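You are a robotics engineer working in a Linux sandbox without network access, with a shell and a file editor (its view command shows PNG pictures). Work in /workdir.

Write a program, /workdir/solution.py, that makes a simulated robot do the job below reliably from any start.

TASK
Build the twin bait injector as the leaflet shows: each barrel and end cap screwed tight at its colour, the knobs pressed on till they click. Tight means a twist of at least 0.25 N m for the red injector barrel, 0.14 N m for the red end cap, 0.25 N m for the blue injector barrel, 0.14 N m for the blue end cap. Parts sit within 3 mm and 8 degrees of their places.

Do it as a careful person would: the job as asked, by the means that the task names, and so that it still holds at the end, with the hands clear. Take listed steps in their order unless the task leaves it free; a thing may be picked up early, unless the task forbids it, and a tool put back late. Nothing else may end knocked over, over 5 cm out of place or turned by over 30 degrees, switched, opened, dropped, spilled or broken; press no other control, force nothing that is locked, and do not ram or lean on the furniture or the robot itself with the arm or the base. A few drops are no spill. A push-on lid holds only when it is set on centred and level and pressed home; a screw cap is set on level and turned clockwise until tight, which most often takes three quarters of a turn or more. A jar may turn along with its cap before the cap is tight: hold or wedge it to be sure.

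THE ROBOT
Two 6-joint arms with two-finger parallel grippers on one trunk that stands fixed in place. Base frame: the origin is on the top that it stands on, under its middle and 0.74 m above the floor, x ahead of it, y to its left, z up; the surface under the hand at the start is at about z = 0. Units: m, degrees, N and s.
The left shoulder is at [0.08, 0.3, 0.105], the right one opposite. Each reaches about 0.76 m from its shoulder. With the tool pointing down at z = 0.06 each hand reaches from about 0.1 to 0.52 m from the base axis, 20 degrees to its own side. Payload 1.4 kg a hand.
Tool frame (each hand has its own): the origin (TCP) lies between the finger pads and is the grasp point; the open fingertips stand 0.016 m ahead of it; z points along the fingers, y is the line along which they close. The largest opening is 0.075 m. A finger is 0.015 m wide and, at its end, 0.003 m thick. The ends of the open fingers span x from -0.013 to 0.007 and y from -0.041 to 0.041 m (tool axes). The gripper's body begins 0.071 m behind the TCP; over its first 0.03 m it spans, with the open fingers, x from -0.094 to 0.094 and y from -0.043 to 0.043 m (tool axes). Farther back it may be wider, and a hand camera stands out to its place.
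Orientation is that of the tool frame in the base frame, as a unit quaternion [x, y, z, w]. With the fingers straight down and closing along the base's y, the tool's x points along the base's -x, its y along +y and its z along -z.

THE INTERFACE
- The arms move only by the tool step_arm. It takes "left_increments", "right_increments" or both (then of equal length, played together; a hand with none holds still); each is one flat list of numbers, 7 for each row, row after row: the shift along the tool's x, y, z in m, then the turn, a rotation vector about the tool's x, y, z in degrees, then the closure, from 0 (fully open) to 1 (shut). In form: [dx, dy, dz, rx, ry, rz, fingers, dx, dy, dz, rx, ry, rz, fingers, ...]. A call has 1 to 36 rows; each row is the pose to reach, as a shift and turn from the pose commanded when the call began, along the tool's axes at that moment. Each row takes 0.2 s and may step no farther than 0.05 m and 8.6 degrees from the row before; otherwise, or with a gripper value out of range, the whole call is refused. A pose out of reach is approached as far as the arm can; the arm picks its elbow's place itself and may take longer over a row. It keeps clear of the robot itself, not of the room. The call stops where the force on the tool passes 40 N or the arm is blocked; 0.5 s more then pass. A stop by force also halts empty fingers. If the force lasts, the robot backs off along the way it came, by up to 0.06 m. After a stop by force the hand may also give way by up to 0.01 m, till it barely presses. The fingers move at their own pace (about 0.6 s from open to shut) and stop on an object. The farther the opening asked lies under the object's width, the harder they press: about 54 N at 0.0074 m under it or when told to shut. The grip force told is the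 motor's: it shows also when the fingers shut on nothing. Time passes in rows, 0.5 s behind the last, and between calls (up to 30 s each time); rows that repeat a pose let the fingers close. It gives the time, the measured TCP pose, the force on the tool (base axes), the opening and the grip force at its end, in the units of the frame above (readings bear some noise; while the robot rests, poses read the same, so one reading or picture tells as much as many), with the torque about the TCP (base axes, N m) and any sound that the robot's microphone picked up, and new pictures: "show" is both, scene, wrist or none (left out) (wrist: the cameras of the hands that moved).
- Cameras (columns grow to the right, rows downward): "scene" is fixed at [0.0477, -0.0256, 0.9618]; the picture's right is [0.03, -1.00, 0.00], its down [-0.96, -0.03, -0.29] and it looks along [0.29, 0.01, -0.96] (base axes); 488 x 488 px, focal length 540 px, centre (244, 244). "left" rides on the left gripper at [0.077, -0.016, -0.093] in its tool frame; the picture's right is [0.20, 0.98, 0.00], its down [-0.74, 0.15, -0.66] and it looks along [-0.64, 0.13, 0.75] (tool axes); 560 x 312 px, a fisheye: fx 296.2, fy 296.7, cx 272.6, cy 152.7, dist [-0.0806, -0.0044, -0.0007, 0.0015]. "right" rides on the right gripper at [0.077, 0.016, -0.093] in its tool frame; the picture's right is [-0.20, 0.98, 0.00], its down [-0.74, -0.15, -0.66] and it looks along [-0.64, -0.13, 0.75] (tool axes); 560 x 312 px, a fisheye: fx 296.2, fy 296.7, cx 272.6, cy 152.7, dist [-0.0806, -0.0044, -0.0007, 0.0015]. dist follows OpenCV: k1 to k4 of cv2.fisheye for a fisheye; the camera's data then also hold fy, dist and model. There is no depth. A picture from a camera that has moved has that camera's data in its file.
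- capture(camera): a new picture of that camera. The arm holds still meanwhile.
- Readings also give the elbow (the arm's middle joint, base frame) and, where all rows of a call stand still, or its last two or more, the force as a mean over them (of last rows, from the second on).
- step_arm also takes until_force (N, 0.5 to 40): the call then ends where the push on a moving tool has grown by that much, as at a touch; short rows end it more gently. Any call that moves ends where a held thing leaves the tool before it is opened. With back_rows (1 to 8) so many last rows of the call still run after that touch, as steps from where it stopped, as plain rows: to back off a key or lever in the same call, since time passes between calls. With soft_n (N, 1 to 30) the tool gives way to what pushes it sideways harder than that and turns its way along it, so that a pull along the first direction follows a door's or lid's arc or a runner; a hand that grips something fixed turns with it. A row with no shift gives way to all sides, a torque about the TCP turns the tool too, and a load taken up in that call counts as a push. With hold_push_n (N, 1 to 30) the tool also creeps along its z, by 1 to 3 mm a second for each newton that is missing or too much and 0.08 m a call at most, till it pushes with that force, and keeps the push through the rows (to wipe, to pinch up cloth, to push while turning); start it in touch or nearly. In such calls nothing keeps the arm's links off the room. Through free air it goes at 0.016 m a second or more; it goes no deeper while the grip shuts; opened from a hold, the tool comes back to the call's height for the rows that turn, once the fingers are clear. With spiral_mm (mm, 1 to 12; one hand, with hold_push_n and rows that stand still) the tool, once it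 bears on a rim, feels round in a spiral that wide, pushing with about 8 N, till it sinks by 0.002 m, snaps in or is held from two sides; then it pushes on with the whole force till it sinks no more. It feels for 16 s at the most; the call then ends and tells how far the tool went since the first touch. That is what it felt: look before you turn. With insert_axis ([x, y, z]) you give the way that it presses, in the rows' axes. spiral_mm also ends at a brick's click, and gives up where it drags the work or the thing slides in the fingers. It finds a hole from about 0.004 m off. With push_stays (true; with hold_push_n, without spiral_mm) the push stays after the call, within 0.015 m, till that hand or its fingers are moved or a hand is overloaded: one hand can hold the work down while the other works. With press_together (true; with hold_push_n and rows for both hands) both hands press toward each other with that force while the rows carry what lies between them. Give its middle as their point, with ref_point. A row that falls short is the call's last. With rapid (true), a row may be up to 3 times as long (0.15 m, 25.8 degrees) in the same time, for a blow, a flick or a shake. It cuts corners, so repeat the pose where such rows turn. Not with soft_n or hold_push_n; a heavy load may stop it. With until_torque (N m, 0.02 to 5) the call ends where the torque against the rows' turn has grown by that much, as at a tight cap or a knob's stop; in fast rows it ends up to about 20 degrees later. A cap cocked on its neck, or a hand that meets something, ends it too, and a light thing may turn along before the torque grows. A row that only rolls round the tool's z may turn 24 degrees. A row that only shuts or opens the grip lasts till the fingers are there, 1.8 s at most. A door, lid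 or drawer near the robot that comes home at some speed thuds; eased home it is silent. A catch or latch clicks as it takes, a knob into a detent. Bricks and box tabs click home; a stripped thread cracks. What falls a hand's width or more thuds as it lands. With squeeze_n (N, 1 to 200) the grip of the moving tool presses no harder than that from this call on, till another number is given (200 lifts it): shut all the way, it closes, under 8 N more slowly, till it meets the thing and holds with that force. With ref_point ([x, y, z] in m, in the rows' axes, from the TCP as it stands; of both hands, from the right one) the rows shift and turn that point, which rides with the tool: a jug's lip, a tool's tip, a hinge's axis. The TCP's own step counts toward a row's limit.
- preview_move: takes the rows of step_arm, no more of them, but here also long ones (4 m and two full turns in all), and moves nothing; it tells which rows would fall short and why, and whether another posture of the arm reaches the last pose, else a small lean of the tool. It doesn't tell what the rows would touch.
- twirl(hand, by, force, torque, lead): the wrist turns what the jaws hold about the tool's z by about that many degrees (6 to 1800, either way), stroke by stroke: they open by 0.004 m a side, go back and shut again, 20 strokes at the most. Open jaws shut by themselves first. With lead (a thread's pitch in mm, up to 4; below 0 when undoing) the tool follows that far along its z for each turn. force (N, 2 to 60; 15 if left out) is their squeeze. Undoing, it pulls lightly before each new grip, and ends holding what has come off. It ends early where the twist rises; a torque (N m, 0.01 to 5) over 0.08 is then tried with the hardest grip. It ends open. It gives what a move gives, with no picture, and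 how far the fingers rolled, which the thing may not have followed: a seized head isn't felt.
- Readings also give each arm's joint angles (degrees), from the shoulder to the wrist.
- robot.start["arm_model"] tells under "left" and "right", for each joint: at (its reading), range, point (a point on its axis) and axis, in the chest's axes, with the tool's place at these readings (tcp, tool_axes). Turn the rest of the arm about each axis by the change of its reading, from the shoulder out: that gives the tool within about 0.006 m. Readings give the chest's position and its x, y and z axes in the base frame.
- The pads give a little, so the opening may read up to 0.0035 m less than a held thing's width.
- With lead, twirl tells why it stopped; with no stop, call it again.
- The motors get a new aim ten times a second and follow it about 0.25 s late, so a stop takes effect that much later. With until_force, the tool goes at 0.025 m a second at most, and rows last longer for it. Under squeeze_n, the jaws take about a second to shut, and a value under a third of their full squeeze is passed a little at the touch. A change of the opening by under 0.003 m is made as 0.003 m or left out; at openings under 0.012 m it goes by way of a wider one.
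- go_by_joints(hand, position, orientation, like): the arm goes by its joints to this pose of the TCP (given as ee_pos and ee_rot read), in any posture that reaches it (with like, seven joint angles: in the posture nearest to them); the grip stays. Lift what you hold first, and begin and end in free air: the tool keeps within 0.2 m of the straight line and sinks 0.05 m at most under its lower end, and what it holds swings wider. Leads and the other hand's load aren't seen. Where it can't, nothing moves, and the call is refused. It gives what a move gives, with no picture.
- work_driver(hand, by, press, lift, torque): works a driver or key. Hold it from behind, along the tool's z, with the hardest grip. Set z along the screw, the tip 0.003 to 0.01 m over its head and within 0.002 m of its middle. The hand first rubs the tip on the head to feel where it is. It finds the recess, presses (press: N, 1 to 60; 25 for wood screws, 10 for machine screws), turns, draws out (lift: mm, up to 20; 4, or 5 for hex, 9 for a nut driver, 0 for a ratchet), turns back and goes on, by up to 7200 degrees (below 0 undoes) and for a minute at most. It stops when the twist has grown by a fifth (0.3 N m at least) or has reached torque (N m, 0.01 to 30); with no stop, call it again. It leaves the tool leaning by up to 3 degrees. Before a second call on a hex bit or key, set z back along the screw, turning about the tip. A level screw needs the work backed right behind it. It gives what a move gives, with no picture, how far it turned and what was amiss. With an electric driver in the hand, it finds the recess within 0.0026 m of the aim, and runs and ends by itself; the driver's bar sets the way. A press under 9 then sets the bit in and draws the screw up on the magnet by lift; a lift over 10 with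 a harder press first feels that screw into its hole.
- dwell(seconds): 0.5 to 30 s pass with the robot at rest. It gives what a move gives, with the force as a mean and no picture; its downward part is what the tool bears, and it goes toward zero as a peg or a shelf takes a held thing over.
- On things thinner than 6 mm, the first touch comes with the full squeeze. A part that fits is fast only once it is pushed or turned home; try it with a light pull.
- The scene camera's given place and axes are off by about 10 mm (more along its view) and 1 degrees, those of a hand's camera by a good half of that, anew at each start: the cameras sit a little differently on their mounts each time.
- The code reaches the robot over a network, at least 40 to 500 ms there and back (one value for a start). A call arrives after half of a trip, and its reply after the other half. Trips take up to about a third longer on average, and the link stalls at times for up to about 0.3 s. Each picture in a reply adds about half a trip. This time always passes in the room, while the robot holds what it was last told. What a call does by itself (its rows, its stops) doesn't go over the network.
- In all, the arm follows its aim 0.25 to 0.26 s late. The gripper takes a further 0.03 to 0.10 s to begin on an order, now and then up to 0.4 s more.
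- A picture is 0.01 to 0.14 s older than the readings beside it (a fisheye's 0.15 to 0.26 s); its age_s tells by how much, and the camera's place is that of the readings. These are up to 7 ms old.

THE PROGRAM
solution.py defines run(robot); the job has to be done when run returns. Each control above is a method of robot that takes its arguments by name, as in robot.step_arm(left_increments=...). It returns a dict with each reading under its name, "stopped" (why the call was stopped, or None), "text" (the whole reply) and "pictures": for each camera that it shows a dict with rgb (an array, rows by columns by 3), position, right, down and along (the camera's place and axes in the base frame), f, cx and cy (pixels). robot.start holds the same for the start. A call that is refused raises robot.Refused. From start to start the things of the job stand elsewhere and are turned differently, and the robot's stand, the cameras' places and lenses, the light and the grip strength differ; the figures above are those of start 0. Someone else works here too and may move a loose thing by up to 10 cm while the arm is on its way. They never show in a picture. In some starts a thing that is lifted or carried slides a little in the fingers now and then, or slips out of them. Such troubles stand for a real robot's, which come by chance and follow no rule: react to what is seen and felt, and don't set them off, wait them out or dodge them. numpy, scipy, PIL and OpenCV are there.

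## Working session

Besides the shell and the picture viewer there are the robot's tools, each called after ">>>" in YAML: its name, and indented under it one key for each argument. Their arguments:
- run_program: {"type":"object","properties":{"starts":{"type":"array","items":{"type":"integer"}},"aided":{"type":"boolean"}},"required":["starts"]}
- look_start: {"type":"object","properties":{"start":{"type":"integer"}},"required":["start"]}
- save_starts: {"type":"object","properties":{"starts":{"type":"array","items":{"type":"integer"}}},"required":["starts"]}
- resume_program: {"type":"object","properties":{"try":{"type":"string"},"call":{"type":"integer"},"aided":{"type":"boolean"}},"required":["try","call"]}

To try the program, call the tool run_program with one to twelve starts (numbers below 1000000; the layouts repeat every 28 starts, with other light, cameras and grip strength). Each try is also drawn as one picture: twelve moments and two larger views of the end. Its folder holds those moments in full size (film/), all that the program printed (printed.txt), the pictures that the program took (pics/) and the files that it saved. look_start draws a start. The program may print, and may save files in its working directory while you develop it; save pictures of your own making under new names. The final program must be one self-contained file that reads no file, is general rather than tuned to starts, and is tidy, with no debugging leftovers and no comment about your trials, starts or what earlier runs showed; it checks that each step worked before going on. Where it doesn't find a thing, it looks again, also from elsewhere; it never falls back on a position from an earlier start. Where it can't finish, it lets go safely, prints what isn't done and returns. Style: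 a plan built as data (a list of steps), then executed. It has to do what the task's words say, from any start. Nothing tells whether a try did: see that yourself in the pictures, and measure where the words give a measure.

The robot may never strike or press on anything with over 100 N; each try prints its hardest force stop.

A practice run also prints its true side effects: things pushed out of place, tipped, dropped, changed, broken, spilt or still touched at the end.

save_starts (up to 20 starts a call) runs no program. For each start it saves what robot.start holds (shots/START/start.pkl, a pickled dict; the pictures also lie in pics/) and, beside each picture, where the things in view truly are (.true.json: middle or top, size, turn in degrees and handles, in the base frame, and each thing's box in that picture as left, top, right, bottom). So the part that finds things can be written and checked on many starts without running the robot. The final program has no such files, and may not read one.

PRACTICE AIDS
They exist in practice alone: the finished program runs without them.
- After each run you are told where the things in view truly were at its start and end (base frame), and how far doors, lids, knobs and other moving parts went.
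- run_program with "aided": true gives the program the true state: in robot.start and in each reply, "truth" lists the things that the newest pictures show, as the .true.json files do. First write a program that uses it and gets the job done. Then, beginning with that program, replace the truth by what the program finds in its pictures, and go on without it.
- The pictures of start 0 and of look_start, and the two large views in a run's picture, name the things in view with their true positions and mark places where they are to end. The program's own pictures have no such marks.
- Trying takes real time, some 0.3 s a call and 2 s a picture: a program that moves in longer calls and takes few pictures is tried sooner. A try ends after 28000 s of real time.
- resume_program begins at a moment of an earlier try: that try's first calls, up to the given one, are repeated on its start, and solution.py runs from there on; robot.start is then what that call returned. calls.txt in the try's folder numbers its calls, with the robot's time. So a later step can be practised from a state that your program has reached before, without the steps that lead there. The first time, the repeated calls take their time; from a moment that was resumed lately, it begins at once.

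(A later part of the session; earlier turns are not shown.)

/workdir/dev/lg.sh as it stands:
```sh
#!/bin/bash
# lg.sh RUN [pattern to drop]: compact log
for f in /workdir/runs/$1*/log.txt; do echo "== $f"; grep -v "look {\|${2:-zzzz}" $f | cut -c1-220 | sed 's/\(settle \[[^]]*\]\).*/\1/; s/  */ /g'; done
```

>>> run_program:
  starts: [105,106,107,108,114,115,117,120,125,128,137,138]
  aided: true

```text
start 105: the program ran to its end; ended at 2441 s after 928 calls; force stops 0; side effects: none; picture: runs/071_start105/film.png
truly, at the start (base frame, m): blending block middle [0.299, -0.081, 0.024], turned 99.0 degrees; nozzle insert middle [0.283, 0.169, 0.023], turned -65.0 degrees; seal ring middle [0.251, 0.238, 0.023], turned -65.0 degrees; plunger rod middle [0.395, 0.22, 0.067], turned -65.0 degrees; barrel brace middle [0.215, 0.179, 0.024], turned -65.0 degrees; nozzle insert middle [0.273, -0.193, 0.01], turned -95.0 degrees; seal ring middle [0.29, -0.343, 0.023], turned -92.0 degrees; plunger rod middle [0.415, -0.271, 0.067], turned -92.0 degrees; link bar middle [0.234, -0.303, 0.024], turned -92.0 degrees; red injector barrel middle [0.497, 0.297, 0.019], turned 177.0 degrees; red end cap middle [0.307, 0.263, 0.02], turned -65.0 degrees; push knob middle [0.34, 0.172, 0.023], turned 22.0 degrees; blue injector barrel middle [0.424, -0.419, 0.019], turned -98.0 degrees; blue end cap middle [0.346, -0.393, 0.016], turned -11.0 degrees; push knob middle [0.356, -0.235, 0.023], turned -132.0 degrees; injector parts board middle [0.326, -0.306, 0.012], turned -92.0 degrees
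truly, at the end (base frame, m): blending block middle [0.211, -0.038, 0.024], turned 90.0 degrees; seal ring middle [0.212, -0.073, 0.036], turned -180.0 degrees; plunger rod middle [0.212, -0.073, 0.112], turned -123.0 degrees; barrel brace middle [0.211, -0.038, 0.084], turned -89.0 degrees; seal ring middle [0.212, -0.004, 0.036], turned -5.0 degrees; plunger rod middle [0.211, -0.004, 0.112], turned -41.0 degrees; link bar middle [0.211, -0.039, 0.153], turned -89.0 degrees; red injector barrel middle [0.212, -0.072, 0.08], turned -128.0 degrees; red end cap middle [0.212, -0.072, 0.121], turned -117.0 degrees; push knob middle [0.212, -0.073, 0.168], turned -1.0 degrees; blue injector barrel middle [0.211, -0.004, 0.08], turned -61.0 degrees; blue end cap middle [0.211, -0.004, 0.121], turned 123.0 degrees; push knob middle [0.211, -0.004, 0.168], turned -101.0 degrees; blue t-shirt middle [0.304, 0.487, 0.03], its own corners (two of the hem, then the upper outer ends) [[0.338, 0.6, 0.003], [0.246, 0.492, 0.002], [0.261, 0.478, 0.014], [0.379, 0.526, 0.001]], the middle of its top edge [0.275, 0.424, 0.005], 19% lying open; injector parts board middle [0.326, -0.306, 0.012], turned -92.0 degrees; injector parts board middle [0.299, 0.218, 0.012], turned -65.0 degrees
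The injector is built.

start 106: the program ran to its end; ended at 2072 s after 993 calls; force stops 0; side effects: twin brace is still touched; picture: runs/071_start106/film.png
truly, at the start (base frame, m): blending block middle [0.424, 0.038, 0.024], turned 111.0 degrees; nozzle insert middle [0.466, 0.372, 0.01], turned -56.0 degrees; seal ring middle [0.321, 0.318, 0.023], turned -90.0 degrees; plunger rod middle [0.444, 0.242, 0.067], turned -90.0 degrees; barrel brace middle [0.264, 0.28, 0.024], turned -90.0 degrees; nozzle insert middle [0.461, -0.14, 0.01], turned 92.0 degrees; seal ring middle [0.274, -0.235, 0.023], turned -82.0 degrees; plunger rod middle [0.384, -0.142, 0.067], turned -82.0 degrees; link bar middle [0.212, -0.206, 0.024], turned -82.0 degrees; red injector barrel middle [0.544, 0.253, 0.019], turned 140.0 degrees; red end cap middle [0.382, 0.266, 0.02], turned 18.0 degrees; push knob middle [0.318, 0.181, 0.011], turned 106.0 degrees; blue injector barrel middle [0.423, -0.237, 0.031], turned -152.0 degrees; blue end cap middle [0.334, -0.226, 0.02], turned -82.0 degrees; push knob middle [0.323, -0.178, 0.023], turned -170.0 degrees; injector parts board middle [0.356, 0.28, 0.012], turned -90.0 degrees
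truly, at the end (base frame, m): blending block middle [0.207, 0.025, 0.024], turned 89.0 degrees; seal ring middle [0.206, -0.01, 0.036], turned 148.0 degrees; plunger rod middle [0.444, 0.242, 0.067], turned -90.0 degrees; barrel brace middle [0.209, 0.024, 0.279], turned -92.0 degrees; seal ring middle [0.207, 0.059, 0.036], turned -71.0 degrees; plunger rod middle [0.384, -0.142, 0.067], turned -82.0 degrees; link bar middle [0.212, -0.205, 0.024], turned -82.0 degrees; red injector barrel middle [0.206, -0.009, 0.08], turned 119.0 degrees; push knob middle [0.318, 0.181, 0.011], turned 106.0 degrees; blue injector barrel middle [0.207, 0.059, 0.08], turned -75.0 degrees; blue end cap middle [0.334, -0.226, 0.02], turned -82.0 degrees; push knob middle [0.323, -0.178, 0.023], turned -170.0 degrees; injector parts board middle [0.303, -0.192, 0.012], turned -82.0 degrees; injector parts board middle [0.356, 0.28, 0.012], turned -90.0 degrees
fit insert at red: the insert at red does not sit in its place
fit ring at red: the ring at red does not sit in its place
screw blue barrel: the blue barrel is not screwed home
screw blue barrel: the blue barrel is not screwed home
screw blue barrel: the blue barrel is not screwed home
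fit brace: the brace jams on its way down
fit brace: no place was found for the brace
fit brace: no place was found for the brace
fit brace: no place was found for the brace
fit brace: no place was found for the brace
fit brace: no place was found for the brace
Not done: fit brace; fit rod at red; fit rod at blue; fit red cap; screw red cap; fit blue cap; screw blue cap; fit link; fit knob at red; fit knob at blue; clear hands

start 107: the program ran to its end; ended at 2112 s after 960 calls; force stops 0; side effects: none; picture: runs/071_start107/film.png
truly, at the start (base frame, m): blending block middle [0.31, -0.066, 0.024], turned 162.0 degrees; nozzle insert middle [0.271, 0.142, 0.023], turned -90.0 degrees; seal ring middle [0.271, 0.218, 0.023], turned -90.0 degrees; plunger rod middle [0.394, 0.142, 0.067], turned -90.0 degrees; barrel brace middle [0.214, 0.18, 0.024], turned -90.0 degrees; nozzle insert middle [0.3, -0.431, 0.022], turned 139.0 degrees; seal ring middle [0.214, -0.426, 0.023], turned -86.0 degrees; plunger rod middle [0.331, -0.341, 0.067], turned -86.0 degrees; link bar middle [0.154, -0.392, 0.024], turned -86.0 degrees; red injector barrel middle [0.518, 0.204, 0.019], turned 166.0 degrees; red end cap middle [0.369, 0.264, 0.016], turned 17.0 degrees; push knob middle [0.378, 0.081, 0.011], turned -119.0 degrees; blue injector barrel middle [0.444, -0.377, 0.019], turned -160.0 degrees; blue end cap middle [0.283, -0.342, 0.02], turned -177.0 degrees; push knob middle [0.194, -0.294, 0.012], turned 158.0 degrees; injector parts board middle [0.306, 0.18, 0.012], turned -90.0 degrees
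truly, at the end (base frame, m): blending block middle [0.205, -0.026, 0.024], turned -90.0 degrees; seal ring middle [0.205, 0.007, 0.036], turned -118.0 degrees; plunger rod middle [0.205, 0.008, 0.112], turned -129.0 degrees; barrel brace middle [0.205, -0.026, 0.084], turned -90.0 degrees; seal ring middle [0.205, -0.06, 0.036], turned -6.0 degrees; plunger rod middle [0.205, -0.06, 0.112], turned -17.0 degrees; link bar middle [0.204, -0.027, 0.153], turned 91.0 degrees; red injector barrel middle [0.204, 0.008, 0.08], turned 148.0 degrees; red end cap middle [0.204, 0.008, 0.121], turned -113.0 degrees; push knob middle [0.205, 0.008, 0.168], turned -102.0 degrees; blue injector barrel middle [0.205, -0.06, 0.08], turned 162.0 degrees; blue end cap middle [0.205, -0.06, 0.121], turned -131.0 degrees; push knob middle [0.205, -0.06, 0.168], turned 71.0 degrees; blue t-shirt middle [0.304, 0.437, 0.03], its own corners (two of the hem, then the upper outer ends) [[0.338, 0.55, 0.003], [0.246, 0.442, 0.002], [0.261, 0.428, 0.014], [0.379, 0.476, 0.001]], the middle of its top edge [0.275, 0.374, 0.005], 19% lying open; injector parts board middle [0.246, -0.385, 0.012], turned -86.0 degrees; striped lure body middle [0.393, 0.69, 0.036], turned -90.0 degrees
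The injector is built.

start 108: the program ran to its end; ended at 2622 s after 1009 calls; force stops 0; side effects: none; picture: runs/071_start108/film.png
truly, at the start (base frame, m): blending block middle [0.288, 0.044, 0.024], turned -152.0 degrees; nozzle insert middle [0.24, 0.371, 0.01], turned -84.0 degrees; seal ring middle [0.274, 0.301, 0.023], turned -90.0 degrees; plunger rod middle [0.397, 0.225, 0.067], turned -90.0 degrees; barrel brace middle [0.217, 0.264, 0.024], turned -90.0 degrees; nozzle insert middle [0.31, -0.145, 0.01], turned 46.0 degrees; seal ring middle [0.236, -0.294, 0.023], turned -86.0 degrees; plunger rod middle [0.354, -0.21, 0.067], turned -86.0 degrees; link bar middle [0.177, -0.259, 0.024], turned -86.0 degrees; red injector barrel middle [0.397, 0.301, 0.055], turned -90.0 degrees; red end cap middle [0.313, 0.367, 0.008], turned 126.0 degrees; push knob middle [0.342, 0.266, 0.023], turned 98.0 degrees; blue injector barrel middle [0.38, -0.304, 0.031], turned -167.0 degrees; blue end cap middle [0.312, -0.34, 0.015], turned -160.0 degrees; push knob middle [0.249, -0.124, 0.012], turned 174.0 degrees; injector parts board middle [0.309, 0.263, 0.012], turned -90.0 degrees
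truly, at the end (base frame, m): blending block middle [0.213, 0.026, 0.024], turned -90.0 degrees; seal ring middle [0.213, 0.06, 0.036], turned -112.0 degrees; plunger rod middle [0.213, 0.06, 0.112], turned -133.0 degrees; barrel brace middle [0.213, 0.027, 0.084], turned -90.0 degrees; seal ring middle [0.213, -0.008, 0.036], turned 34.0 degrees; plunger rod middle [0.213, -0.007, 0.112], turned -98.0 degrees; link bar middle [0.213, 0.026, 0.153], turned -90.0 degrees; red injector barrel middle [0.213, 0.06, 0.08], turned -89.0 degrees; red end cap middle [0.213, 0.06, 0.121], turned -6.0 degrees; push knob middle [0.213, 0.061, 0.168], turned 96.0 degrees; blue injector barrel middle [0.213, -0.008, 0.08], turned -25.0 degrees; blue end cap middle [0.213, -0.008, 0.121], turned -9.0 degrees; push knob middle [0.213, -0.007, 0.168], turned -172.0 degrees; blue t-shirt middle [0.304, 0.537, 0.03], its own corners (two of the hem, then the upper outer ends) [[0.338, 0.65, 0.003], [0.246, 0.542, 0.002], [0.261, 0.529, 0.014], [0.379, 0.576, 0.001]], the middle of its top edge [0.275, 0.474, 0.005], 19% lying open; injector parts board middle [0.309, 0.264, 0.012], turned -90.0 degrees; injector parts board middle [0.268, -0.254, 0.012], turned -86.0 degrees
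fit rod at blue: the block is not where it was
The injector is built.

start 114: the program ran to its end; ended at 2204 s after 972 calls; force stops 0; side effects: none; picture: runs/071_start114/film.png
truly, at the start (base frame, m): blending block middle [0.319, -0.122, 0.024], turned 10.0 degrees; nozzle insert middle [0.358, 0.115, 0.022], turned -108.0 degrees; seal ring middle [0.279, 0.164, 0.023], turned -90.0 degrees; plunger rod middle [0.402, 0.088, 0.067], turned -90.0 degrees; barrel brace middle [0.222, 0.126, 0.024], turned -90.0 degrees; nozzle insert middle [0.419, -0.281, 0.01], turned 161.0 degrees; seal ring middle [0.238, -0.423, 0.023], turned -84.0 degrees; plunger rod middle [0.352, -0.334, 0.067], turned -84.0 degrees; link bar middle [0.178, -0.392, 0.024], turned -84.0 degrees; red injector barrel middle [0.402, 0.164, 0.055], turned -90.0 degrees; red end cap middle [0.34, 0.164, 0.02], turned -90.0 degrees; push knob middle [0.356, 0.04, 0.012], turned 179.0 degrees; blue injector barrel middle [0.361, -0.409, 0.055], turned -84.0 degrees; blue end cap middle [0.273, -0.482, 0.008], turned 45.0 degrees; push knob middle [0.307, -0.377, 0.023], turned -165.0 degrees; blue t-shirt middle [0.304, 0.387, 0.03], its own corners (two of the hem, then the upper outer ends) [[0.338, 0.5, 0.003], [0.246, 0.392, 0.002], [0.261, 0.378, 0.014], [0.379, 0.426, 0.001]], the middle of its top edge [0.275, 0.324, 0.005], 19% lying open
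truly, at the end (base frame, m): blending block middle [0.216, -0.053, 0.024], turned -92.0 degrees; seal ring middle [0.217, -0.019, 0.036], turned -169.0 degrees; plunger rod middle [0.217, -0.018, 0.112], turned -122.0 degrees; barrel brace middle [0.216, -0.052, 0.084], turned -92.0 degrees; seal ring middle [0.215, -0.087, 0.036], turned 64.0 degrees; plunger rod middle [0.215, -0.086, 0.112], turned -22.0 degrees; link bar middle [0.215, -0.053, 0.153], turned 88.0 degrees; red injector barrel middle [0.217, -0.019, 0.08], turned -55.0 degrees; red end cap middle [0.217, -0.019, 0.121], turned -114.0 degrees; push knob middle [0.217, -0.018, 0.168], turned 125.0 degrees; blue injector barrel middle [0.215, -0.087, 0.08], turned -20.0 degrees; blue end cap middle [0.215, -0.087, 0.121], turned 162.0 degrees; push knob middle [0.215, -0.087, 0.168], turned -40.0 degrees; blue t-shirt middle [0.304, 0.387, 0.03], its own corners (two of the hem, then the upper outer ends) [[0.338, 0.5, 0.003], [0.246, 0.392, 0.002], [0.261, 0.378, 0.014], [0.379, 0.426, 0.001]], the middle of its top edge [0.275, 0.324, 0.005], 19% lying open; injector parts board middle [0.269, -0.381, 0.012], turned -84.0 degrees; leaflet middle [0.547, -0.197, 0.133], turned -84.0 degrees
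The injector is built.

start 115: the program ran to its end; ended at 2227 s after 887 calls; force stops 0; side effects: twin cap red is still touched; picture: runs/071_start115/film.png
truly, at the start (base frame, m): blending block middle [0.407, 0.041, 0.024], turned -171.0 degrees; nozzle insert middle [0.25, 0.194, 0.01], turned -20.0 degrees; seal ring middle [0.267, 0.366, 0.023], turned -118.0 degrees; plunger rod middle [0.341, 0.241, 0.067], turned -118.0 degrees; barrel brace middle [0.199, 0.358, 0.024], turned -118.0 degrees; nozzle insert middle [0.516, -0.22, 0.01], turned 118.0 degrees; seal ring middle [0.321, -0.269, 0.023], turned -77.0 degrees; plunger rod middle [0.424, -0.168, 0.067], turned -77.0 degrees; link bar middle [0.257, -0.244, 0.024], turned -77.0 degrees; red injector barrel middle [0.498, 0.235, 0.019], turned 149.0 degrees; red end cap middle [0.321, 0.337, 0.02], turned -118.0 degrees; push knob middle [0.249, 0.312, 0.023], turned 124.0 degrees; blue injector barrel middle [0.436, -0.328, 0.019], turned -100.0 degrees; blue end cap middle [0.38, -0.256, 0.02], turned -77.0 degrees; push knob middle [0.345, -0.212, 0.023], turned -110.0 degrees; injector parts board middle [0.347, -0.224, 0.012], turned -77.0 degrees
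truly, at the end (base frame, m): blending block middle [0.197, 0.001, 0.024], turned -90.0 degrees; seal ring middle [0.197, 0.035, 0.036], turned 158.0 degrees; plunger rod middle [0.197, 0.035, 0.112], turned -167.0 degrees; barrel brace middle [0.196, 0.001, 0.084], turned 90.0 degrees; seal ring middle [0.197, -0.033, 0.036], turned 12.0 degrees; plunger rod middle [0.196, -0.032, 0.112], turned -42.0 degrees; link bar middle [0.257, -0.244, 0.024], turned -77.0 degrees; red injector barrel middle [0.197, 0.035, 0.08], turned -154.0 degrees; red end cap middle [0.188, 0.05, 0.302], turned -159.0 degrees; blue injector barrel middle [0.197, -0.033, 0.08], turned 156.0 degrees; blue end cap middle [0.38, -0.255, 0.02], turned -77.0 degrees; push knob middle [0.345, -0.212, 0.023], turned -110.0 degrees; injector parts board middle [0.347, -0.224, 0.012], turned -77.0 degrees; injector parts board middle [0.281, 0.316, 0.012], turned -118.0 degrees
fit insert at blue: the insert at blue could not be taken the right way
fit red cap: the red cap does not sit in its place
fit red cap: out of the left arm's reach
fit red cap: no place was found for the red cap
fit red cap: no place was found for the red cap
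fit red cap: no place was found for the red cap
fit red cap: no place was found for the red cap
Not done: fit red cap; screw red cap; fit blue cap; screw blue cap; fit link; fit knob at red; fit knob at blue; clear hands

start 117: the program ran to its end; ended at 2696 s after 1196 calls; force stops 0; side effects: none; picture: runs/071_start117/film.png
truly, at the start (base frame, m): blending block middle [0.39, 0.124, 0.024], turned -84.0 degrees; nozzle insert middle [0.401, 0.348, 0.021], turned 122.0 degrees; seal ring middle [0.303, 0.361, 0.023], turned -87.0 degrees; plunger rod middle [0.429, 0.291, 0.067], turned -87.0 degrees; barrel brace middle [0.248, 0.321, 0.024], turned -87.0 degrees; nozzle insert middle [0.348, -0.183, 0.022], turned 177.0 degrees; seal ring middle [0.281, -0.194, 0.023], turned -97.0 degrees; plunger rod middle [0.412, -0.133, 0.067], turned -97.0 degrees; link bar middle [0.229, -0.149, 0.024], turned -97.0 degrees; red injector barrel middle [0.411, 0.43, 0.023], turned 42.0 degrees; red end cap middle [0.364, 0.364, 0.02], turned -87.0 degrees; push knob middle [0.293, 0.19, 0.012], turned 122.0 degrees; blue injector barrel middle [0.403, -0.208, 0.055], turned -97.0 degrees; blue end cap middle [0.347, -0.264, 0.008], turned -11.0 degrees; push knob middle [0.347, -0.044, 0.011], turned -76.0 degrees; injector parts board middle [0.34, 0.325, 0.012], turned -87.0 degrees
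truly, at the end (base frame, m): blending block middle [0.203, 0.036, 0.024], turned -91.0 degrees; seal ring middle [0.204, 0.07, 0.036], turned -166.0 degrees; plunger rod middle [0.203, 0.07, 0.112], turned -139.0 degrees; barrel brace middle [0.203, 0.037, 0.084], turned 89.0 degrees; seal ring middle [0.202, 0.002, 0.036], turned -103.0 degrees; plunger rod middle [0.202, 0.002, 0.112], turned -54.0 degrees; link bar middle [0.202, 0.036, 0.153], turned -91.0 degrees; red injector barrel middle [0.203, 0.07, 0.08], turned 103.0 degrees; red end cap middle [0.203, 0.07, 0.121], turned -133.0 degrees; push knob middle [0.203, 0.07, 0.168], turned 18.0 degrees; blue injector barrel middle [0.202, 0.002, 0.08], turned -148.0 degrees; blue end cap middle [0.202, 0.002, 0.121], turned -25.0 degrees; push knob middle [0.202, 0.002, 0.168], turned -57.0 degrees; injector parts board middle [0.34, 0.325, 0.012], turned -87.0 degrees; blue t-shirt middle [0.354, 0.587, 0.03], its own corners (two of the hem, then the upper outer ends) [[0.388, 0.7, 0.003], [0.296, 0.592, 0.002], [0.311, 0.578, 0.014], [0.429, 0.626, 0.001]], the middle of its top edge [0.325, 0.524, 0.005], 19% lying open; injector parts board middle [0.32, -0.16, 0.012], turned -97.0 degrees
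fit insert at blue: no free way for the right arm
fit insert at blue: no free way for the right arm
fit insert at blue: no free way for the right arm
fit red cap: stopped in row 8 (left hand): the held thing left the tool; the commanded pose is now the measured one
fit knob at blue: the knob at blue is not where it was
The injector is built.

start 120: the program ran to its end; ended at 2051 s after 949 calls; force stops 0; side effects: none; picture: runs/071_start120/film.png
truly, at the start (base frame, m): blending block middle [0.368, 0.07, 0.024], turned -19.0 degrees; nozzle insert middle [0.342, 0.268, 0.022], turned -40.0 degrees; seal ring middle [0.318, 0.352, 0.023], turned -92.0 degrees; plunger rod middle [0.438, 0.272, 0.067], turned -92.0 degrees; barrel brace middle [0.259, 0.316, 0.024], turned -92.0 degrees; nozzle insert middle [0.35, -0.07, 0.01], turned 152.0 degrees; seal ring middle [0.321, -0.228, 0.023], turned -90.0 degrees; plunger rod middle [0.444, -0.152, 0.067], turned -90.0 degrees; link bar middle [0.264, -0.19, 0.024], turned -90.0 degrees; red injector barrel middle [0.441, 0.348, 0.055], turned -92.0 degrees; red end cap middle [0.379, 0.35, 0.02], turned -92.0 degrees; push knob middle [0.34, 0.226, 0.011], turned -155.0 degrees; blue injector barrel middle [0.397, -0.297, 0.019], turned -125.0 degrees; blue end cap middle [0.382, -0.228, 0.02], turned -90.0 degrees; push knob middle [0.375, -0.089, 0.011], turned 89.0 degrees; injector parts board middle [0.351, 0.313, 0.012], turned -92.0 degrees
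truly, at the end (base frame, m): blending block middle [0.218, 0.023, 0.024], turned -91.0 degrees; seal ring middle [0.218, 0.057, 0.036], turned 178.0 degrees; plunger rod middle [0.219, 0.057, 0.112], turned -141.0 degrees; barrel brace middle [0.218, 0.023, 0.084], turned 89.0 degrees; link bar middle [0.218, 0.023, 0.153], turned -91.0 degrees; red injector barrel middle [0.219, 0.057, 0.08], turned -161.0 degrees; red end cap middle [0.219, 0.057, 0.121], turned -153.0 degrees; push knob middle [0.219, 0.057, 0.168], turned -128.0 degrees; blue injector barrel middle [0.218, -0.011, 0.08], turned 76.0 degrees; blue end cap middle [0.218, -0.011, 0.121], turned -45.0 degrees; push knob middle [0.218, -0.011, 0.168], turned 78.0 degrees; injector parts board middle [0.351, 0.313, 0.012], turned -92.0 degrees; blue t-shirt middle [0.354, 0.587, 0.03], its own corners (two of the hem, then the upper outer ends) [[0.388, 0.7, 0.003], [0.296, 0.592, 0.002], [0.311, 0.578, 0.014], [0.429, 0.626, 0.001]], the middle of its top edge [0.325, 0.524, 0.005], 19% lying open; injector parts board middle [0.356, -0.19, 0.012], turned -90.0 degrees
bring block: stopped in row 20 (left hand): the held thing left the tool; the commanded pose is now the measured one
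The injector is built.

start 125: the program ran to its end; ended at 2703 s after 1226 calls; force stops 0; side effects: none; picture: runs/071_start125/film.png
truly, at the start (base frame, m): blending block middle [0.286, -0.114, 0.024], turned 160.0 degrees; nozzle insert middle [0.365, -0.02, 0.008], turned -180.0 degrees; seal ring middle [0.344, 0.163, 0.023], turned -104.0 degrees; plunger rod middle [0.445, 0.059, 0.067], turned -104.0 degrees; barrel brace middle [0.279, 0.14, 0.024], turned -104.0 degrees; nozzle insert middle [0.41, -0.492, 0.01], turned -115.0 degrees; seal ring middle [0.304, -0.424, 0.023], turned -90.0 degrees; plunger rod middle [0.427, -0.348, 0.067], turned -90.0 degrees; link bar middle [0.247, -0.386, 0.024], turned -90.0 degrees; red injector barrel middle [0.463, 0.133, 0.055], turned -104.0 degrees; red end cap middle [0.415, 0.208, 0.008], turned -79.0 degrees; push knob middle [0.314, -0.006, 0.012], turned -12.0 degrees; blue injector barrel middle [0.427, -0.424, 0.055], turned -90.0 degrees; blue end cap middle [0.365, -0.424, 0.02], turned -90.0 degrees; push knob middle [0.4, -0.272, 0.011], turned -4.0 degrees; blue t-shirt middle [0.354, 0.387, 0.03], its own corners (two of the hem, then the upper outer ends) [[0.388, 0.5, 0.003], [0.296, 0.392, 0.002], [0.311, 0.378, 0.014], [0.429, 0.426, 0.001]], the middle of its top edge [0.325, 0.324, 0.005], 19% lying open
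truly, at the end (base frame, m): blending block middle [0.221, -0.04, 0.024], turned -89.0 degrees; nozzle insert middle [0.22, -0.005, 0.048], turned 122.0 degrees; seal ring middle [0.22, -0.006, 0.036], turned -139.0 degrees; plunger rod middle [0.445, 0.059, 0.067], turned -104.0 degrees; barrel brace middle [0.281, 0.144, 0.024], turned -111.0 degrees; nozzle insert middle [0.222, -0.074, 0.048], turned -16.0 degrees; seal ring middle [0.221, -0.074, 0.036], turned 0.0 degrees; plunger rod middle [0.427, -0.348, 0.067], turned -90.0 degrees; link bar middle [0.247, -0.386, 0.024], turned -90.0 degrees; red injector barrel middle [0.355, 0.257, 0.043], turned -145.0 degrees; red end cap middle [0.415, 0.208, 0.008], turned -79.0 degrees; push knob middle [0.314, -0.006, 0.012], turned -12.0 degrees; blue injector barrel middle [0.427, -0.424, 0.055], turned -90.0 degrees; blue end cap middle [0.365, -0.424, 0.02], turned -90.0 degrees; push knob middle [0.4, -0.272, 0.011], turned -4.0 degrees; blue t-shirt middle [0.354, 0.387, 0.03], its own corners (two of the hem, then the upper outer ends) [[0.388, 0.5, 0.003], [0.296, 0.392, 0.002], [0.311, 0.378, 0.014], [0.429, 0.426, 0.001]], the middle of its top edge [0.325, 0.324, 0.005], 19% lying open
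fit insert at red: the block is not where it was
fit ring at red: the ring at red does not sit in its place
fit red barrel: the red barrel does not sit in its place
fit red barrel: the right hand is held up by something
fit red barrel: the red barrel does not go into its place
fit red barrel: the red barrel does not go into its place
fit red barrel: the red barrel does not go into its place
fit red barrel: the red barrel does not go into its place
Not done: fit red barrel; screw red barrel; fit blue barrel; screw blue barrel; fit brace; fit rod at red; fit rod at blue; fit red cap; screw red cap; fit blue cap; screw blue cap; fit link; fit knob at red; fit knob at blue; clear hands

start 128: the program ran to its end; ended at 3361 s after 1305 calls; force stops 0; side effects: none; picture: runs/071_start128/film.png
truly, at the start (base frame, m): blending block middle [0.372, -0.013, 0.024], turned -176.0 degrees; nozzle insert middle [0.324, 0.237, 0.022], turned -45.0 degrees; seal ring middle [0.326, 0.28, 0.023], turned -91.0 degrees; plunger rod middle [0.448, 0.203, 0.067], turned -91.0 degrees; barrel brace middle [0.269, 0.243, 0.024], turned -91.0 degrees; nozzle insert middle [0.367, -0.383, 0.01], turned -40.0 degrees; seal ring middle [0.343, -0.292, 0.023], turned -98.0 degrees; plunger rod middle [0.475, -0.233, 0.067], turned -98.0 degrees; link bar middle [0.291, -0.246, 0.024], turned -98.0 degrees; red injector barrel middle [0.449, 0.279, 0.055], turned -91.0 degrees; red end cap middle [0.387, 0.28, 0.02], turned -91.0 degrees; push knob middle [0.291, 0.126, 0.011], turned 102.0 degrees; blue injector barrel middle [0.478, -0.349, 0.03], turned -124.0 degrees; blue end cap middle [0.312, -0.347, 0.008], turned 17.0 degrees; push knob middle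 [0.425, -0.144, 0.011], turned -114.0 degrees; injector parts board middle [0.383, -0.259, 0.012], turned -98.0 degrees
truly, at the end (base frame, m): blending block middle [0.207, -0.009, 0.024], turned -89.0 degrees; seal ring middle [0.207, 0.025, 0.036], turned -141.0 degrees; plunger rod middle [0.207, 0.026, 0.112], turned -138.0 degrees; barrel brace middle [0.208, -0.008, 0.084], turned -89.0 degrees; seal ring middle [0.208, -0.043, 0.036], turned -55.0 degrees; plunger rod middle [0.208, -0.043, 0.112], turned -49.0 degrees; link bar middle [0.3, -0.245, 0.022], turned -98.0 degrees; red injector barrel middle [0.207, 0.025, 0.08], turned 162.0 degrees; red end cap middle [0.207, 0.025, 0.121], turned -139.0 degrees; push knob middle [0.291, 0.126, 0.011], turned 102.0 degrees; blue injector barrel middle [0.208, -0.043, 0.08], turned -118.0 degrees; blue end cap middle [0.208, -0.043, 0.121], turned 176.0 degrees; push knob middle [0.425, -0.144, 0.011], turned -114.0 degrees; blue t-shirt middle [0.354, 0.487, 0.03], its own corners (two of the hem, then the upper outer ends) [[0.388, 0.6, 0.003], [0.296, 0.492, 0.002], [0.311, 0.478, 0.014], [0.429, 0.526, 0.001]], the middle of its top edge [0.325, 0.424, 0.005], 19% lying open; injector parts board middle [0.379, -0.258, 0.012], turned -98.0 degrees; injector parts board middle [0.361, 0.242, 0.012], turned -91.0 degrees
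fit link: the link was not gripped
fit link: the link was not found
fit link: the link was not found
fit link: the link was not found
fit link: the link was not found
fit link: no grip was found for the link
Not done: fit link; fit knob at red; fit knob at blue; clear hands

start 137: the program ran to its end; ended at 2320 s after 1043 calls; force stops 0; side effects: none; picture: runs/071_start137/film.png
truly, at the start (base frame, m): blending block middle [0.301, 0.021, 0.024], turned 134.0 degrees; seal ring middle [0.271, 0.318, 0.023], turned -90.0 degrees; plunger rod middle [0.394, 0.242, 0.067], turned -90.0 degrees; barrel brace middle [0.214, 0.28, 0.024], turned -90.0 degrees; nozzle insert middle [0.201, -0.178, 0.008], turned -157.0 degrees; seal ring middle [0.259, -0.291, 0.023], turned -67.0 degrees; plunger rod middle [0.343, -0.173, 0.067], turned -67.0 degrees; link bar middle [0.191, -0.278, 0.024], turned -67.0 degrees; red injector barrel middle [0.44, 0.37, 0.019], turned 36.0 degrees; red end cap middle [0.337, 0.255, 0.02], turned -92.0 degrees; push knob middle [0.327, 0.171, 0.011], turned 88.0 degrees; blue injector barrel middle [0.442, -0.194, 0.019], turned 9.0 degrees; blue end cap middle [0.28, -0.345, 0.008], turned -172.0 degrees; push knob middle [0.271, -0.133, 0.012], turned -41.0 degrees; injector parts board middle [0.306, 0.28, 0.012], turned -90.0 degrees; injector parts board middle [0.276, -0.242, 0.012], turned -67.0 degrees
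truly, at the end (base frame, m): blending block middle [0.211, 0.021, 0.024], turned 103.0 degrees; barrel brace middle [0.211, 0.021, 0.084], turned -77.0 degrees; seal ring middle [0.204, 0.055, 0.036], turned -50.0 degrees; plunger rod middle [0.204, 0.054, 0.112], turned -18.0 degrees; link bar middle [0.211, 0.021, 0.153], turned 103.0 degrees; red injector barrel middle [0.218, -0.012, 0.08], turned -160.0 degrees; red end cap middle [0.218, -0.012, 0.121], turned -139.0 degrees; push knob middle [0.218, -0.013, 0.168], turned -157.0 degrees; blue injector barrel middle [0.203, 0.054, 0.08], turned 158.0 degrees; blue end cap middle [0.203, 0.054, 0.121], turned -38.0 degrees; push knob middle [0.204, 0.054, 0.168], turned -104.0 degrees; blue t-shirt middle [0.304, 0.537, 0.03], its own corners (two of the hem, then the upper outer ends) [[0.338, 0.65, 0.003], [0.246, 0.542, 0.002], [0.261, 0.528, 0.014], [0.379, 0.576, 0.001]], the middle of its top edge [0.275, 0.474, 0.005], 19% lying open; injector parts board middle [0.306, 0.28, 0.012], turned -90.0 degrees; injector parts board middle [0.276, -0.242, 0.012], turned -67.0 degrees
The injector is built.

start 138: the program ran to its end; ended at 3498 s after 1582 calls; force stops 0; side effects: none; picture: runs/071_start138/film.png
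truly, at the start (base frame, m): blending block middle [0.364, 0.013, 0.024], turned -27.0 degrees; nozzle insert middle [0.374, 0.428, 0.01], turned -118.0 degrees; seal ring middle [0.32, 0.378, 0.023], turned -91.0 degrees; plunger rod middle [0.441, 0.299, 0.067], turned -91.0 degrees; barrel brace middle [0.262, 0.341, 0.024], turned -91.0 degrees; nozzle insert middle [0.317, -0.29, 0.01], turned 145.0 degrees; seal ring middle [0.321, -0.228, 0.023], turned -90.0 degrees; plunger rod middle [0.444, -0.152, 0.067], turned -90.0 degrees; link bar middle [0.264, -0.19, 0.024], turned -90.0 degrees; red injector barrel middle [0.471, 0.412, 0.03], turned 102.0 degrees; red end cap middle [0.381, 0.377, 0.02], turned -91.0 degrees; push knob middle [0.313, 0.232, 0.011], turned 92.0 degrees; blue injector barrel middle [0.397, -0.284, 0.019], turned -178.0 degrees; blue end cap middle [0.382, -0.228, 0.02], turned -90.0 degrees; push knob middle [0.379, -0.116, 0.023], turned 2.0 degrees; injector parts board middle [0.354, 0.339, 0.012], turned -91.0 degrees
truly, at the end (base frame, m): blending block middle [0.215, 0.021, 0.024], turned -92.0 degrees; seal ring middle [0.216, 0.055, 0.036], turned -180.0 degrees; plunger rod middle [0.216, 0.055, 0.112], turned -155.0 degrees; barrel brace middle [0.215, 0.022, 0.084], turned 88.0 degrees; link bar middle [0.214, 0.021, 0.153], turned -92.0 degrees; red injector barrel middle [0.216, 0.055, 0.08], turned 85.0 degrees; red end cap middle [0.216, 0.055, 0.121], turned -147.0 degrees; push knob middle [0.216, 0.055, 0.168], turned -107.0 degrees; blue injector barrel middle [0.213, -0.013, 0.08], turned 86.0 degrees; blue end cap middle [0.213, -0.013, 0.121], turned -49.0 degrees; push knob middle [0.214, -0.012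, 0.168], turned 30.0 degrees; injector parts board middle [0.354, 0.339, 0.012], turned -91.0 degrees; blue t-shirt middle [0.354, 0.587, 0.03], its own corners (two of the hem, then the upper outer ends) [[0.388, 0.7, 0.003], [0.296, 0.592, 0.002], [0.311, 0.578, 0.014], [0.429, 0.626, 0.001]], the middle of its top edge [0.325, 0.524, 0.005], 19% lying open; injector parts board middle [0.356, -0.19, 0.012], turned -90.0 degrees; leaflet middle [0.616, 0.125, 0.133], turned -91.0 degrees
fit insert at red: the insert at red was not found
fit red barrel: the left arm fell short
fit red barrel: the red barrel was not gripped
fit red barrel: the red barrel was not gripped
fit red barrel: the red barrel was not gripped
fit red barrel: the red barrel was not gripped
fit rod at blue: the rod at blue does not sit in its place
The injector is built.
```

```bash
cd /workdir; dev/lg.sh 071_start106 "guides\|settle\|seek" | sed -n '/STEP fit blue barrel/,$p' | cut -c1-175 | grep -v "tighten" | head -75
```

```text
 621 1319 122 STEP fit blue barrel
 625 1328 123 inspect blue barrel 2 0.8 0.48 [ 464.36 -202.75 34.92] 94.01 -148.58
 625 1328 124 plan blue barrel right -6.18 False [ 322. -446. 0.5] [-60.94 0. 49.02 0. 125. 0. ]
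 627 1331 124 take blue barrel 0.73 [-0.39 0.59 0.31] [0.2 0.93 0.53]
 630 1338 124 gripped 32.3 28.9 32.7 [-0.88 0. -0.53 0. 0.2 0. ]
 632 1341 124 held 0.71 [-0.15 -0.92 0.39 -1. 0.16 -0. ]
 635 1348 124 held 0.74 [ 0.4 -0.21 0.74 0.29 -0.61 -0.02]
 643 1364 125 inspect blue barrel 2 0.79 0.44 [ 320.01 -446.87 0.36] 0.42 166.6
 643 1364 126 plan blue barrel right -0.76 True [209.11 64.27 40.6 ] [ 0.5 0. 37.7 0. 180. 0. ]
 645 1369 126 take blue barrel 0.87 [ 0. -0. -0.] [-0.46 0.25 0.16]
 648 1377 126 gripped 38.5 29.7 38.4 [-0.51 0. 0.2 0. 0.21 0. ]
 650 1380 126 held 0.73 [ 0.64 0.75 0.85 0.35 -0.81 -0.03]
 656 1395 127 held 0.64 [-0.16 -0.49 0.19 0.3 -0.08 -0.11]
 662 1405 127 held 0.66 [-0.81 -0.14 -0.17 -0.06 -0.01 -0.07]
 664 1410 127 dipped 11 -5.41 [ 0.07 0.21 0.01 -0.48 0.48 -0.43]
 665 1412 127 lowered 2.0 [-0.18 0.18 0. -0.01 0.19 -0.36]
 669 1418 128 check blue barrel 0.74 [-0.22 -0.04 5.21 0.22 -0.32 -0.06] ('T', [207, 59, 85], 0)
 670 1423 128 CHECKPOINT 670 fit blue barrel 243
 670 1423 128 STEP screw blue barrel
 671 1429 128 screw blue barrel left -123.0 117.0 0.0
 682 1460 129 stroke True 116.33 239.33 [-0.56 0.99 0.95 -0.55 -0.08 -0. ]
 690 1483 129 stroke True 114.47 476.8 [-0.89 1.27 0.95 -0.78 -0.1 -0. ]
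 697 1503 129 stroke True 114.28 714.08 [-0.33 1.26 2.43 -0.67 -0.14 -0. ]
 704 1524 129 stroke True 114.24 951.32 [-0.48 0.87 2.46 -0.4 -0.26 -0. ]
 713 1547 130 stroke False -4.96 1069.36 [-0.88 0.5 0.13 -0.15 -0.09 -0. ]
 727 1561 130 check blue barrel 0.87 [-0.02 0.15 2.72 -0.33 1.08 -0.01] ('T', [207, 59, 80], 0)
 731 1574 137 check blue barrel 0.66 [-0.47 -0.15 0.82 -0.11 0.94 -0.51] ('T', [207, 59, 80], 0)
 732 1578 138 TROUBLE screw blue barrel Failure('the blue barrel is not screwed home') 
 775 1657 140 STEP fit blue barrel
 779 1664 140 check blue barrel 0.74 [-0.19 -0.11 1.5 0.3 0.58 0.24] ('T', [207, 59, 80], 0)
 779 1664 140 CHECKPOINT 779 fit blue barrel 243
 779 1664 140 STEP screw blue barrel
 779 1664 140 screw blue barrel left -123.0 117.0 0.0
 788 1686 141 stroke False 81.06 204.06 [-22.5 3.17 4.48 -0.33 -5.33 -0.02]
 802 1705 141 check blue barrel 0.89 [ 0.03 0.17 2.69 -0.3 1.06 0.02] ('T', [207, 59, 80], 0)
 806 1716 147 check blue barrel 0.68 [-0.36 0.01 0.84 -0.08 0.94 -0. ] ('T', [207, 59, 80], 0)
 807 1721 147 TROUBLE screw blue barrel Failure('the blue barrel is not screwed home') 
 850 1800 150 STEP fit blue barrel
 854 1807 151 check blue barrel 0.74 [-0.33 0.02 1.19 0.32 0.51 -0.66] ('T', [207, 59, 80], 0)
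 854 1807 151 CHECKPOINT 854 fit blue barrel 243
 854 1807 151 STEP screw blue barrel
 854 1807 151 screw blue barrel left -123.0 117.0 0.0
 863 1822 151 stroke False -116.99 30 [-1.06 -0.64 -0.05 -0.8 -0.28 -0. ]
 878 1842 152 check blue barrel 0.88 [-0.07 0.1 2.45 -0.28 1.03 0.03] ('T', [207, 59, 80], 0)
 881 1844 170 check blue barrel 0.91 [ 0.03 0.14 2.42 -0.24 0.96 0.02] ('T', [207, 59, 80], 0)
 881 1844 170 TROUBLE screw blue barrel Failure('the blue barrel is not screwed home') 
 924 1940 172 STEP fit blue barrel
 928 1947 173 check blue barrel 0.73 [-0.01 -0.11 1.2 0.23 0.32 -0.17] ('T', [207, 59, 80], 0)
 928 1947 173 CHECKPOINT 928 fit blue barrel 243
 928 1947 173 STEP screw blue barrel
 928 1947 173 screw blue barrel left -123.0 117.0 0.0
 937 1961 173 stroke False -116.38 30 [-0.01 -0.84 -0.63 -0.62 -0.1 -0. ]
 952 1982 174 check blue barrel 0.89 [ 0.11 -0.13 1.16 -0.13 0.64 0. ] ('T', [207, 59, 80], 0)
 952 1982 174 CHECKPOINT 952 screw blue barrel 243
 952 1982 174 STEP fit brace
 956 1992 175 inspect brace 2 0.77 0 [263.27 285.91 20.73] 0.03 -145.65
 956 1992 175 plan brace left 1.69 True [208.46 29.46 79.8 ] [ 1.19 0. 9.94 -0. -170. -0. ]
 958 1997 175 take brace 0.9 [ 0. -0. -0.14] [ 0.31 -0.18 -0.33]
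 961 2003 175 gripped 43.3 23.8 44 [-0.4 0. 0.52 0. -0.29 0. ]
 963 2006 175 held 0.7 [ 1.06 -0.58 -0.39 0.05 -0.02 0.53]
 969 2016 177 held 0.55 [ 0.59 0.06 -2.3 -0.13 0.97 -1.27]
 973 2022 179 held 0.82 [-0.55 0.46 3.08 -0.04 -0.95 1.33]
 977 2034 179 dipped 43 -5.67 [-0.3 0.75 0.04 0.66 0.69 -0.51]
 978 2038 179 lowered 4.38 [-0.56 0.42 0.11 -0.46 -0.48 -0.12]
 978 2038 179 TROUBLE fit brace Failure('the brace jams on its way down') 
 983 2051 179 TROUBLE fit brace NoWay('no place was found for the brace') 
 985 2055 180 TROUBLE fit brace NoWay('no place was found for the brace') 
 987 2059 181 TROUBLE fit brace NoWay('no place was found for the brace') 
 989 2063 181 TROUBLE fit brace NoWay('no place was found for the brace') 
 991 2068 182 TROUBLE fit brace NoWay('no place was found for the brace') 
```

```bash
cd /workdir; dev/lg.sh 071_start115 "guides\|seek" | sed -n '/STEP fit red cap/,$p' | cut -c1-175 | head -48;  dev/lg.sh 071_start115 "guides\|seek\|settle" | sed -n '/STEP fit insert at blue/,/CHECKPOINT/p' | grep "plan\|TROUBLE\|inspect" | cut -c1-150
```

```text
 751 1901 139 STEP fit red cap
 756 1913 140 inspect red cap 2 0.8 0.6 [333.13 337.5 11.64] 0.68 159.74
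 756 1913 140 plan red cap left 0.58 True [207.26 35.15 117.8 ] [ 5.29 0. 19.16 -0. -160. -0. ]
 758 1919 141 take red cap 0.8 [-0. 0. 0.] [ 0.26 0.29 -0.03]
 760 1925 141 settle [ 0.52 -0.17 0.16]
 761 1927 141 gripped 41.3 16.4 41.6 [-0.57 0. -0.15 0. 0.13 0. ]
 763 1930 141 held 0.7 [ 0.07 0.38 0.61 -0.14 -0.76 0. ]
 768 1942 141 held 0.82 [ 0.3 -0.72 -0.22 0.14 0.13 -0. ]
 769 1946 141 settle [ 0.68 -0.18 0.8 ]
 771 1952 141 settle [ 0.59 -0.14 -0.3 ]
 773 1952 141 held 0.77 [-0.4 -0.14 0.01 0.08 0.07 -0. ]
 774 1956 141 settle [-0.5 -0.43 0.01]
 775 1960 141 settle [-0.53 -0.55 -0.4 ]
 776 1963 141 settle [0.22 0.19 0.03]
 777 1965 141 dipped 26 -6.6 [-1.18 -0.1 0.41 0.2 1.46 -0.22]
 779 1970 142 settle [10.12 1.71 10.81]
 781 1970 143 held 0.61 [-4.78 -1.08 -4.12 -0.47 1.41 -0.01]
 782 1975 143 settle [-2.36 -0.97 -2.57]
 783 1978 143 settle [-1.27 -0.43 -0.67]
 784 1982 143 settle [-0.83 -0.35 -0.23]
 785 1985 143 settle [-0.23 -0.31 -0.35]
 786 1987 143 dipped 10 -4.84 [-0.4 -0.32 0.23 0.26 1.12 -0.19]
 787 1989 143 lowered 1.19 [-0.02 -0.12 -0.01 0.16 -0.43 -0.12]
 791 1994 143 check red cap 0.73 [ 2.14 1.76 6.55 -5.93 8.37 -0.22] ('T', [199, 33, 128], 11)
 794 2005 149 check red cap 0.85 [ 2.42 1.81 6.9 -6.01 8.1 -0.59] ('T', [199, 33, 128], 11)
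 795 2010 149 TROUBLE fit red cap Failure('the red cap does not sit in its place') 
 838 2104 152 STEP fit red cap
 842 2110 152 check red cap 0.8 [ 3.82 1.33 7.37 -6.27 7.85 -0.43] ('T', [199, 33, 128], 11)
 845 2118 153 check red cap 0.84 [ 1.34 0.5 6.83 -6.01 7.87 0.74] ('T', [199, 33, 128], 11)
 846 2122 155 plan red cap left 1.52 True [207.86 35.05 117.8 ] [ 1.18 0. 7.88 -0. -160. -0. ]
 848 2128 155 take red cap 0.73 [0.07 0.39 0.05] [0.8 0.32 0.38]
 850 2134 155 settle [-0.11 0.64 -0.7 ]
 851 2136 155 gripped 41.3 18.4 41.6 [ 0.07 0. 0.7 0. -0.09 0. ]
 853 2140 155 held 0.65 [ 0.69 0.15 -0.11 0.08 -0.23 -0. ]
 858 2152 156 held 0.81 [ 1.42 0.09 -0.36 -0.02 -0.11 0. ]
 859 2156 156 settle [-1.51 -0.1 -1.82]
 860 2159 156 settle [-0.02 0.18 -0.51]
 862 2165 156 settle [ 0.67 -0.31 -0.44]
 864 2165 156 held 0.72 [ 1.03 -0.05 0.76 0.83 -17.77 0.03]
 865 2170 156 settle [0.06 0.98 0.83]
 866 2173 156 settle [ 1.1 -0.32 0.68]
 867 2176 156 settle [ 0.82 -0.37 4.5 ]
 868 2180 156 settle [ 0.93 -0.32 4.6 ]
 869 2183 156 settle [ 0.35 -0.38 3.73]
 870 2186 156 settle [ 0.98 -1.1 2.28]
 871 2189 156 settle [-0.62 -0.37 2.22]
 872 2192 156 dipped 26 3.28 [ 2.28 -0.69 -0.08 0.22 0.36 -0.06]
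 873 2195 156 settle [-0.72 -1.21 0.32]
 117 298 34 inspect insert at blue 2 -0.5 -0.5 [ 529.41 -220.89 18.51] 176.7 -16.24
 121 308 36 inspect insert at blue 2 0.83 0.45 [ 600.15 -242.3 20.25] 179.26 -10.58
 121 308 37 plan insert at blue right -14.57 False [ 315.32 -452.68 9.42] [ 1.14 0. 10.23 0. -40. 0. ]
 140 359 39 inspect insert at blue 2 0.72 0.21 [ 317.18 -451.14 9.59] 89.69 47.05
 140 359 42 plan insert at blue right -10.27 False [ 315.32 -452.68 9.42] [ 11.46 0. 11.96 -0. -95. -0. ]
 158 403 45 inspect insert at blue 2 0.74 0.58 [ 311.81 -452.01 9.68] 88.88 46.01
 158 403 47 plan insert at blue right -10.27 False [ 315.32 -452.68 9.42] [ 11.46 0. 11.96 -0. -95. -0. ]
 176 447 50 inspect insert at blue 2 0.74 0.6 [ 312.5 -452.14 9.71] 88.78 45.2
 176 447 53 plan insert at blue right -10.27 False [ 315.32 -452.68 9.42] [ 11.46 0. 11.96 -0. -95. -0. ]
 194 493 56 inspect insert at blue 2 0.74 0.58 [ 312.52 -452.38 9.7 ] 88.61 45.61
 194 493 59 plan insert at blue right -10.27 False [ 315.32 -452.68 9.42] [ 11.46 0. 11.96 -0. -95. -0. ]
 213 542 62 inspect insert at blue 2 0.73 0.56 [ 313.43 -451.56 9.67] 88.67 45.13
 213 542 65 plan insert at blue right -10.27 False [ 315.32 -452.68 9.42] [ 11.46 0. 11.96 -0. -95. -0. ]
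 227 578 66 TROUBLE fit insert at blue Failure('the insert at blue could not be taken the right way') 
 274 683 70 inspect insert at blue 2 0.67 0.25 [ 312.15 -451.49 10.06] 90.64 44.97
 274 683 72 plan insert at blue right -9.79 False [ 315.32 -452.68 9.42] [ 11.5 0. 11. -0. -90. -0. ]
 292 723 73 inspect insert at blue 2 0.69 0.25 [ 310.94 -452.12 9.39] 90.06 45.51
 292 723 75 plan insert at blue right -9.93 False [340.68 -71.32 9.42] [-14.5 0. 11. 0. 90. 0. ]
 310 772 77 inspect insert at blue 2 0.71 0.21 [338.84 -73.46 8.86] 89.41 -136.44
 310 772 80 plan insert at blue right -9.04 False [ 328.68 -452.68 9.42] [-14.5 0. 11. 0. 90. 0. ]
 329 821 82 inspect insert at blue 2 0.72 0.46 [ 325.41 -450.16 9.28] 87.75 136.37
 329 821 83 plan insert at blue right -7.97 True [208.19 -33.65 40.8 ] [-11.52 0. 23.02 0. 135. 0. ]
```

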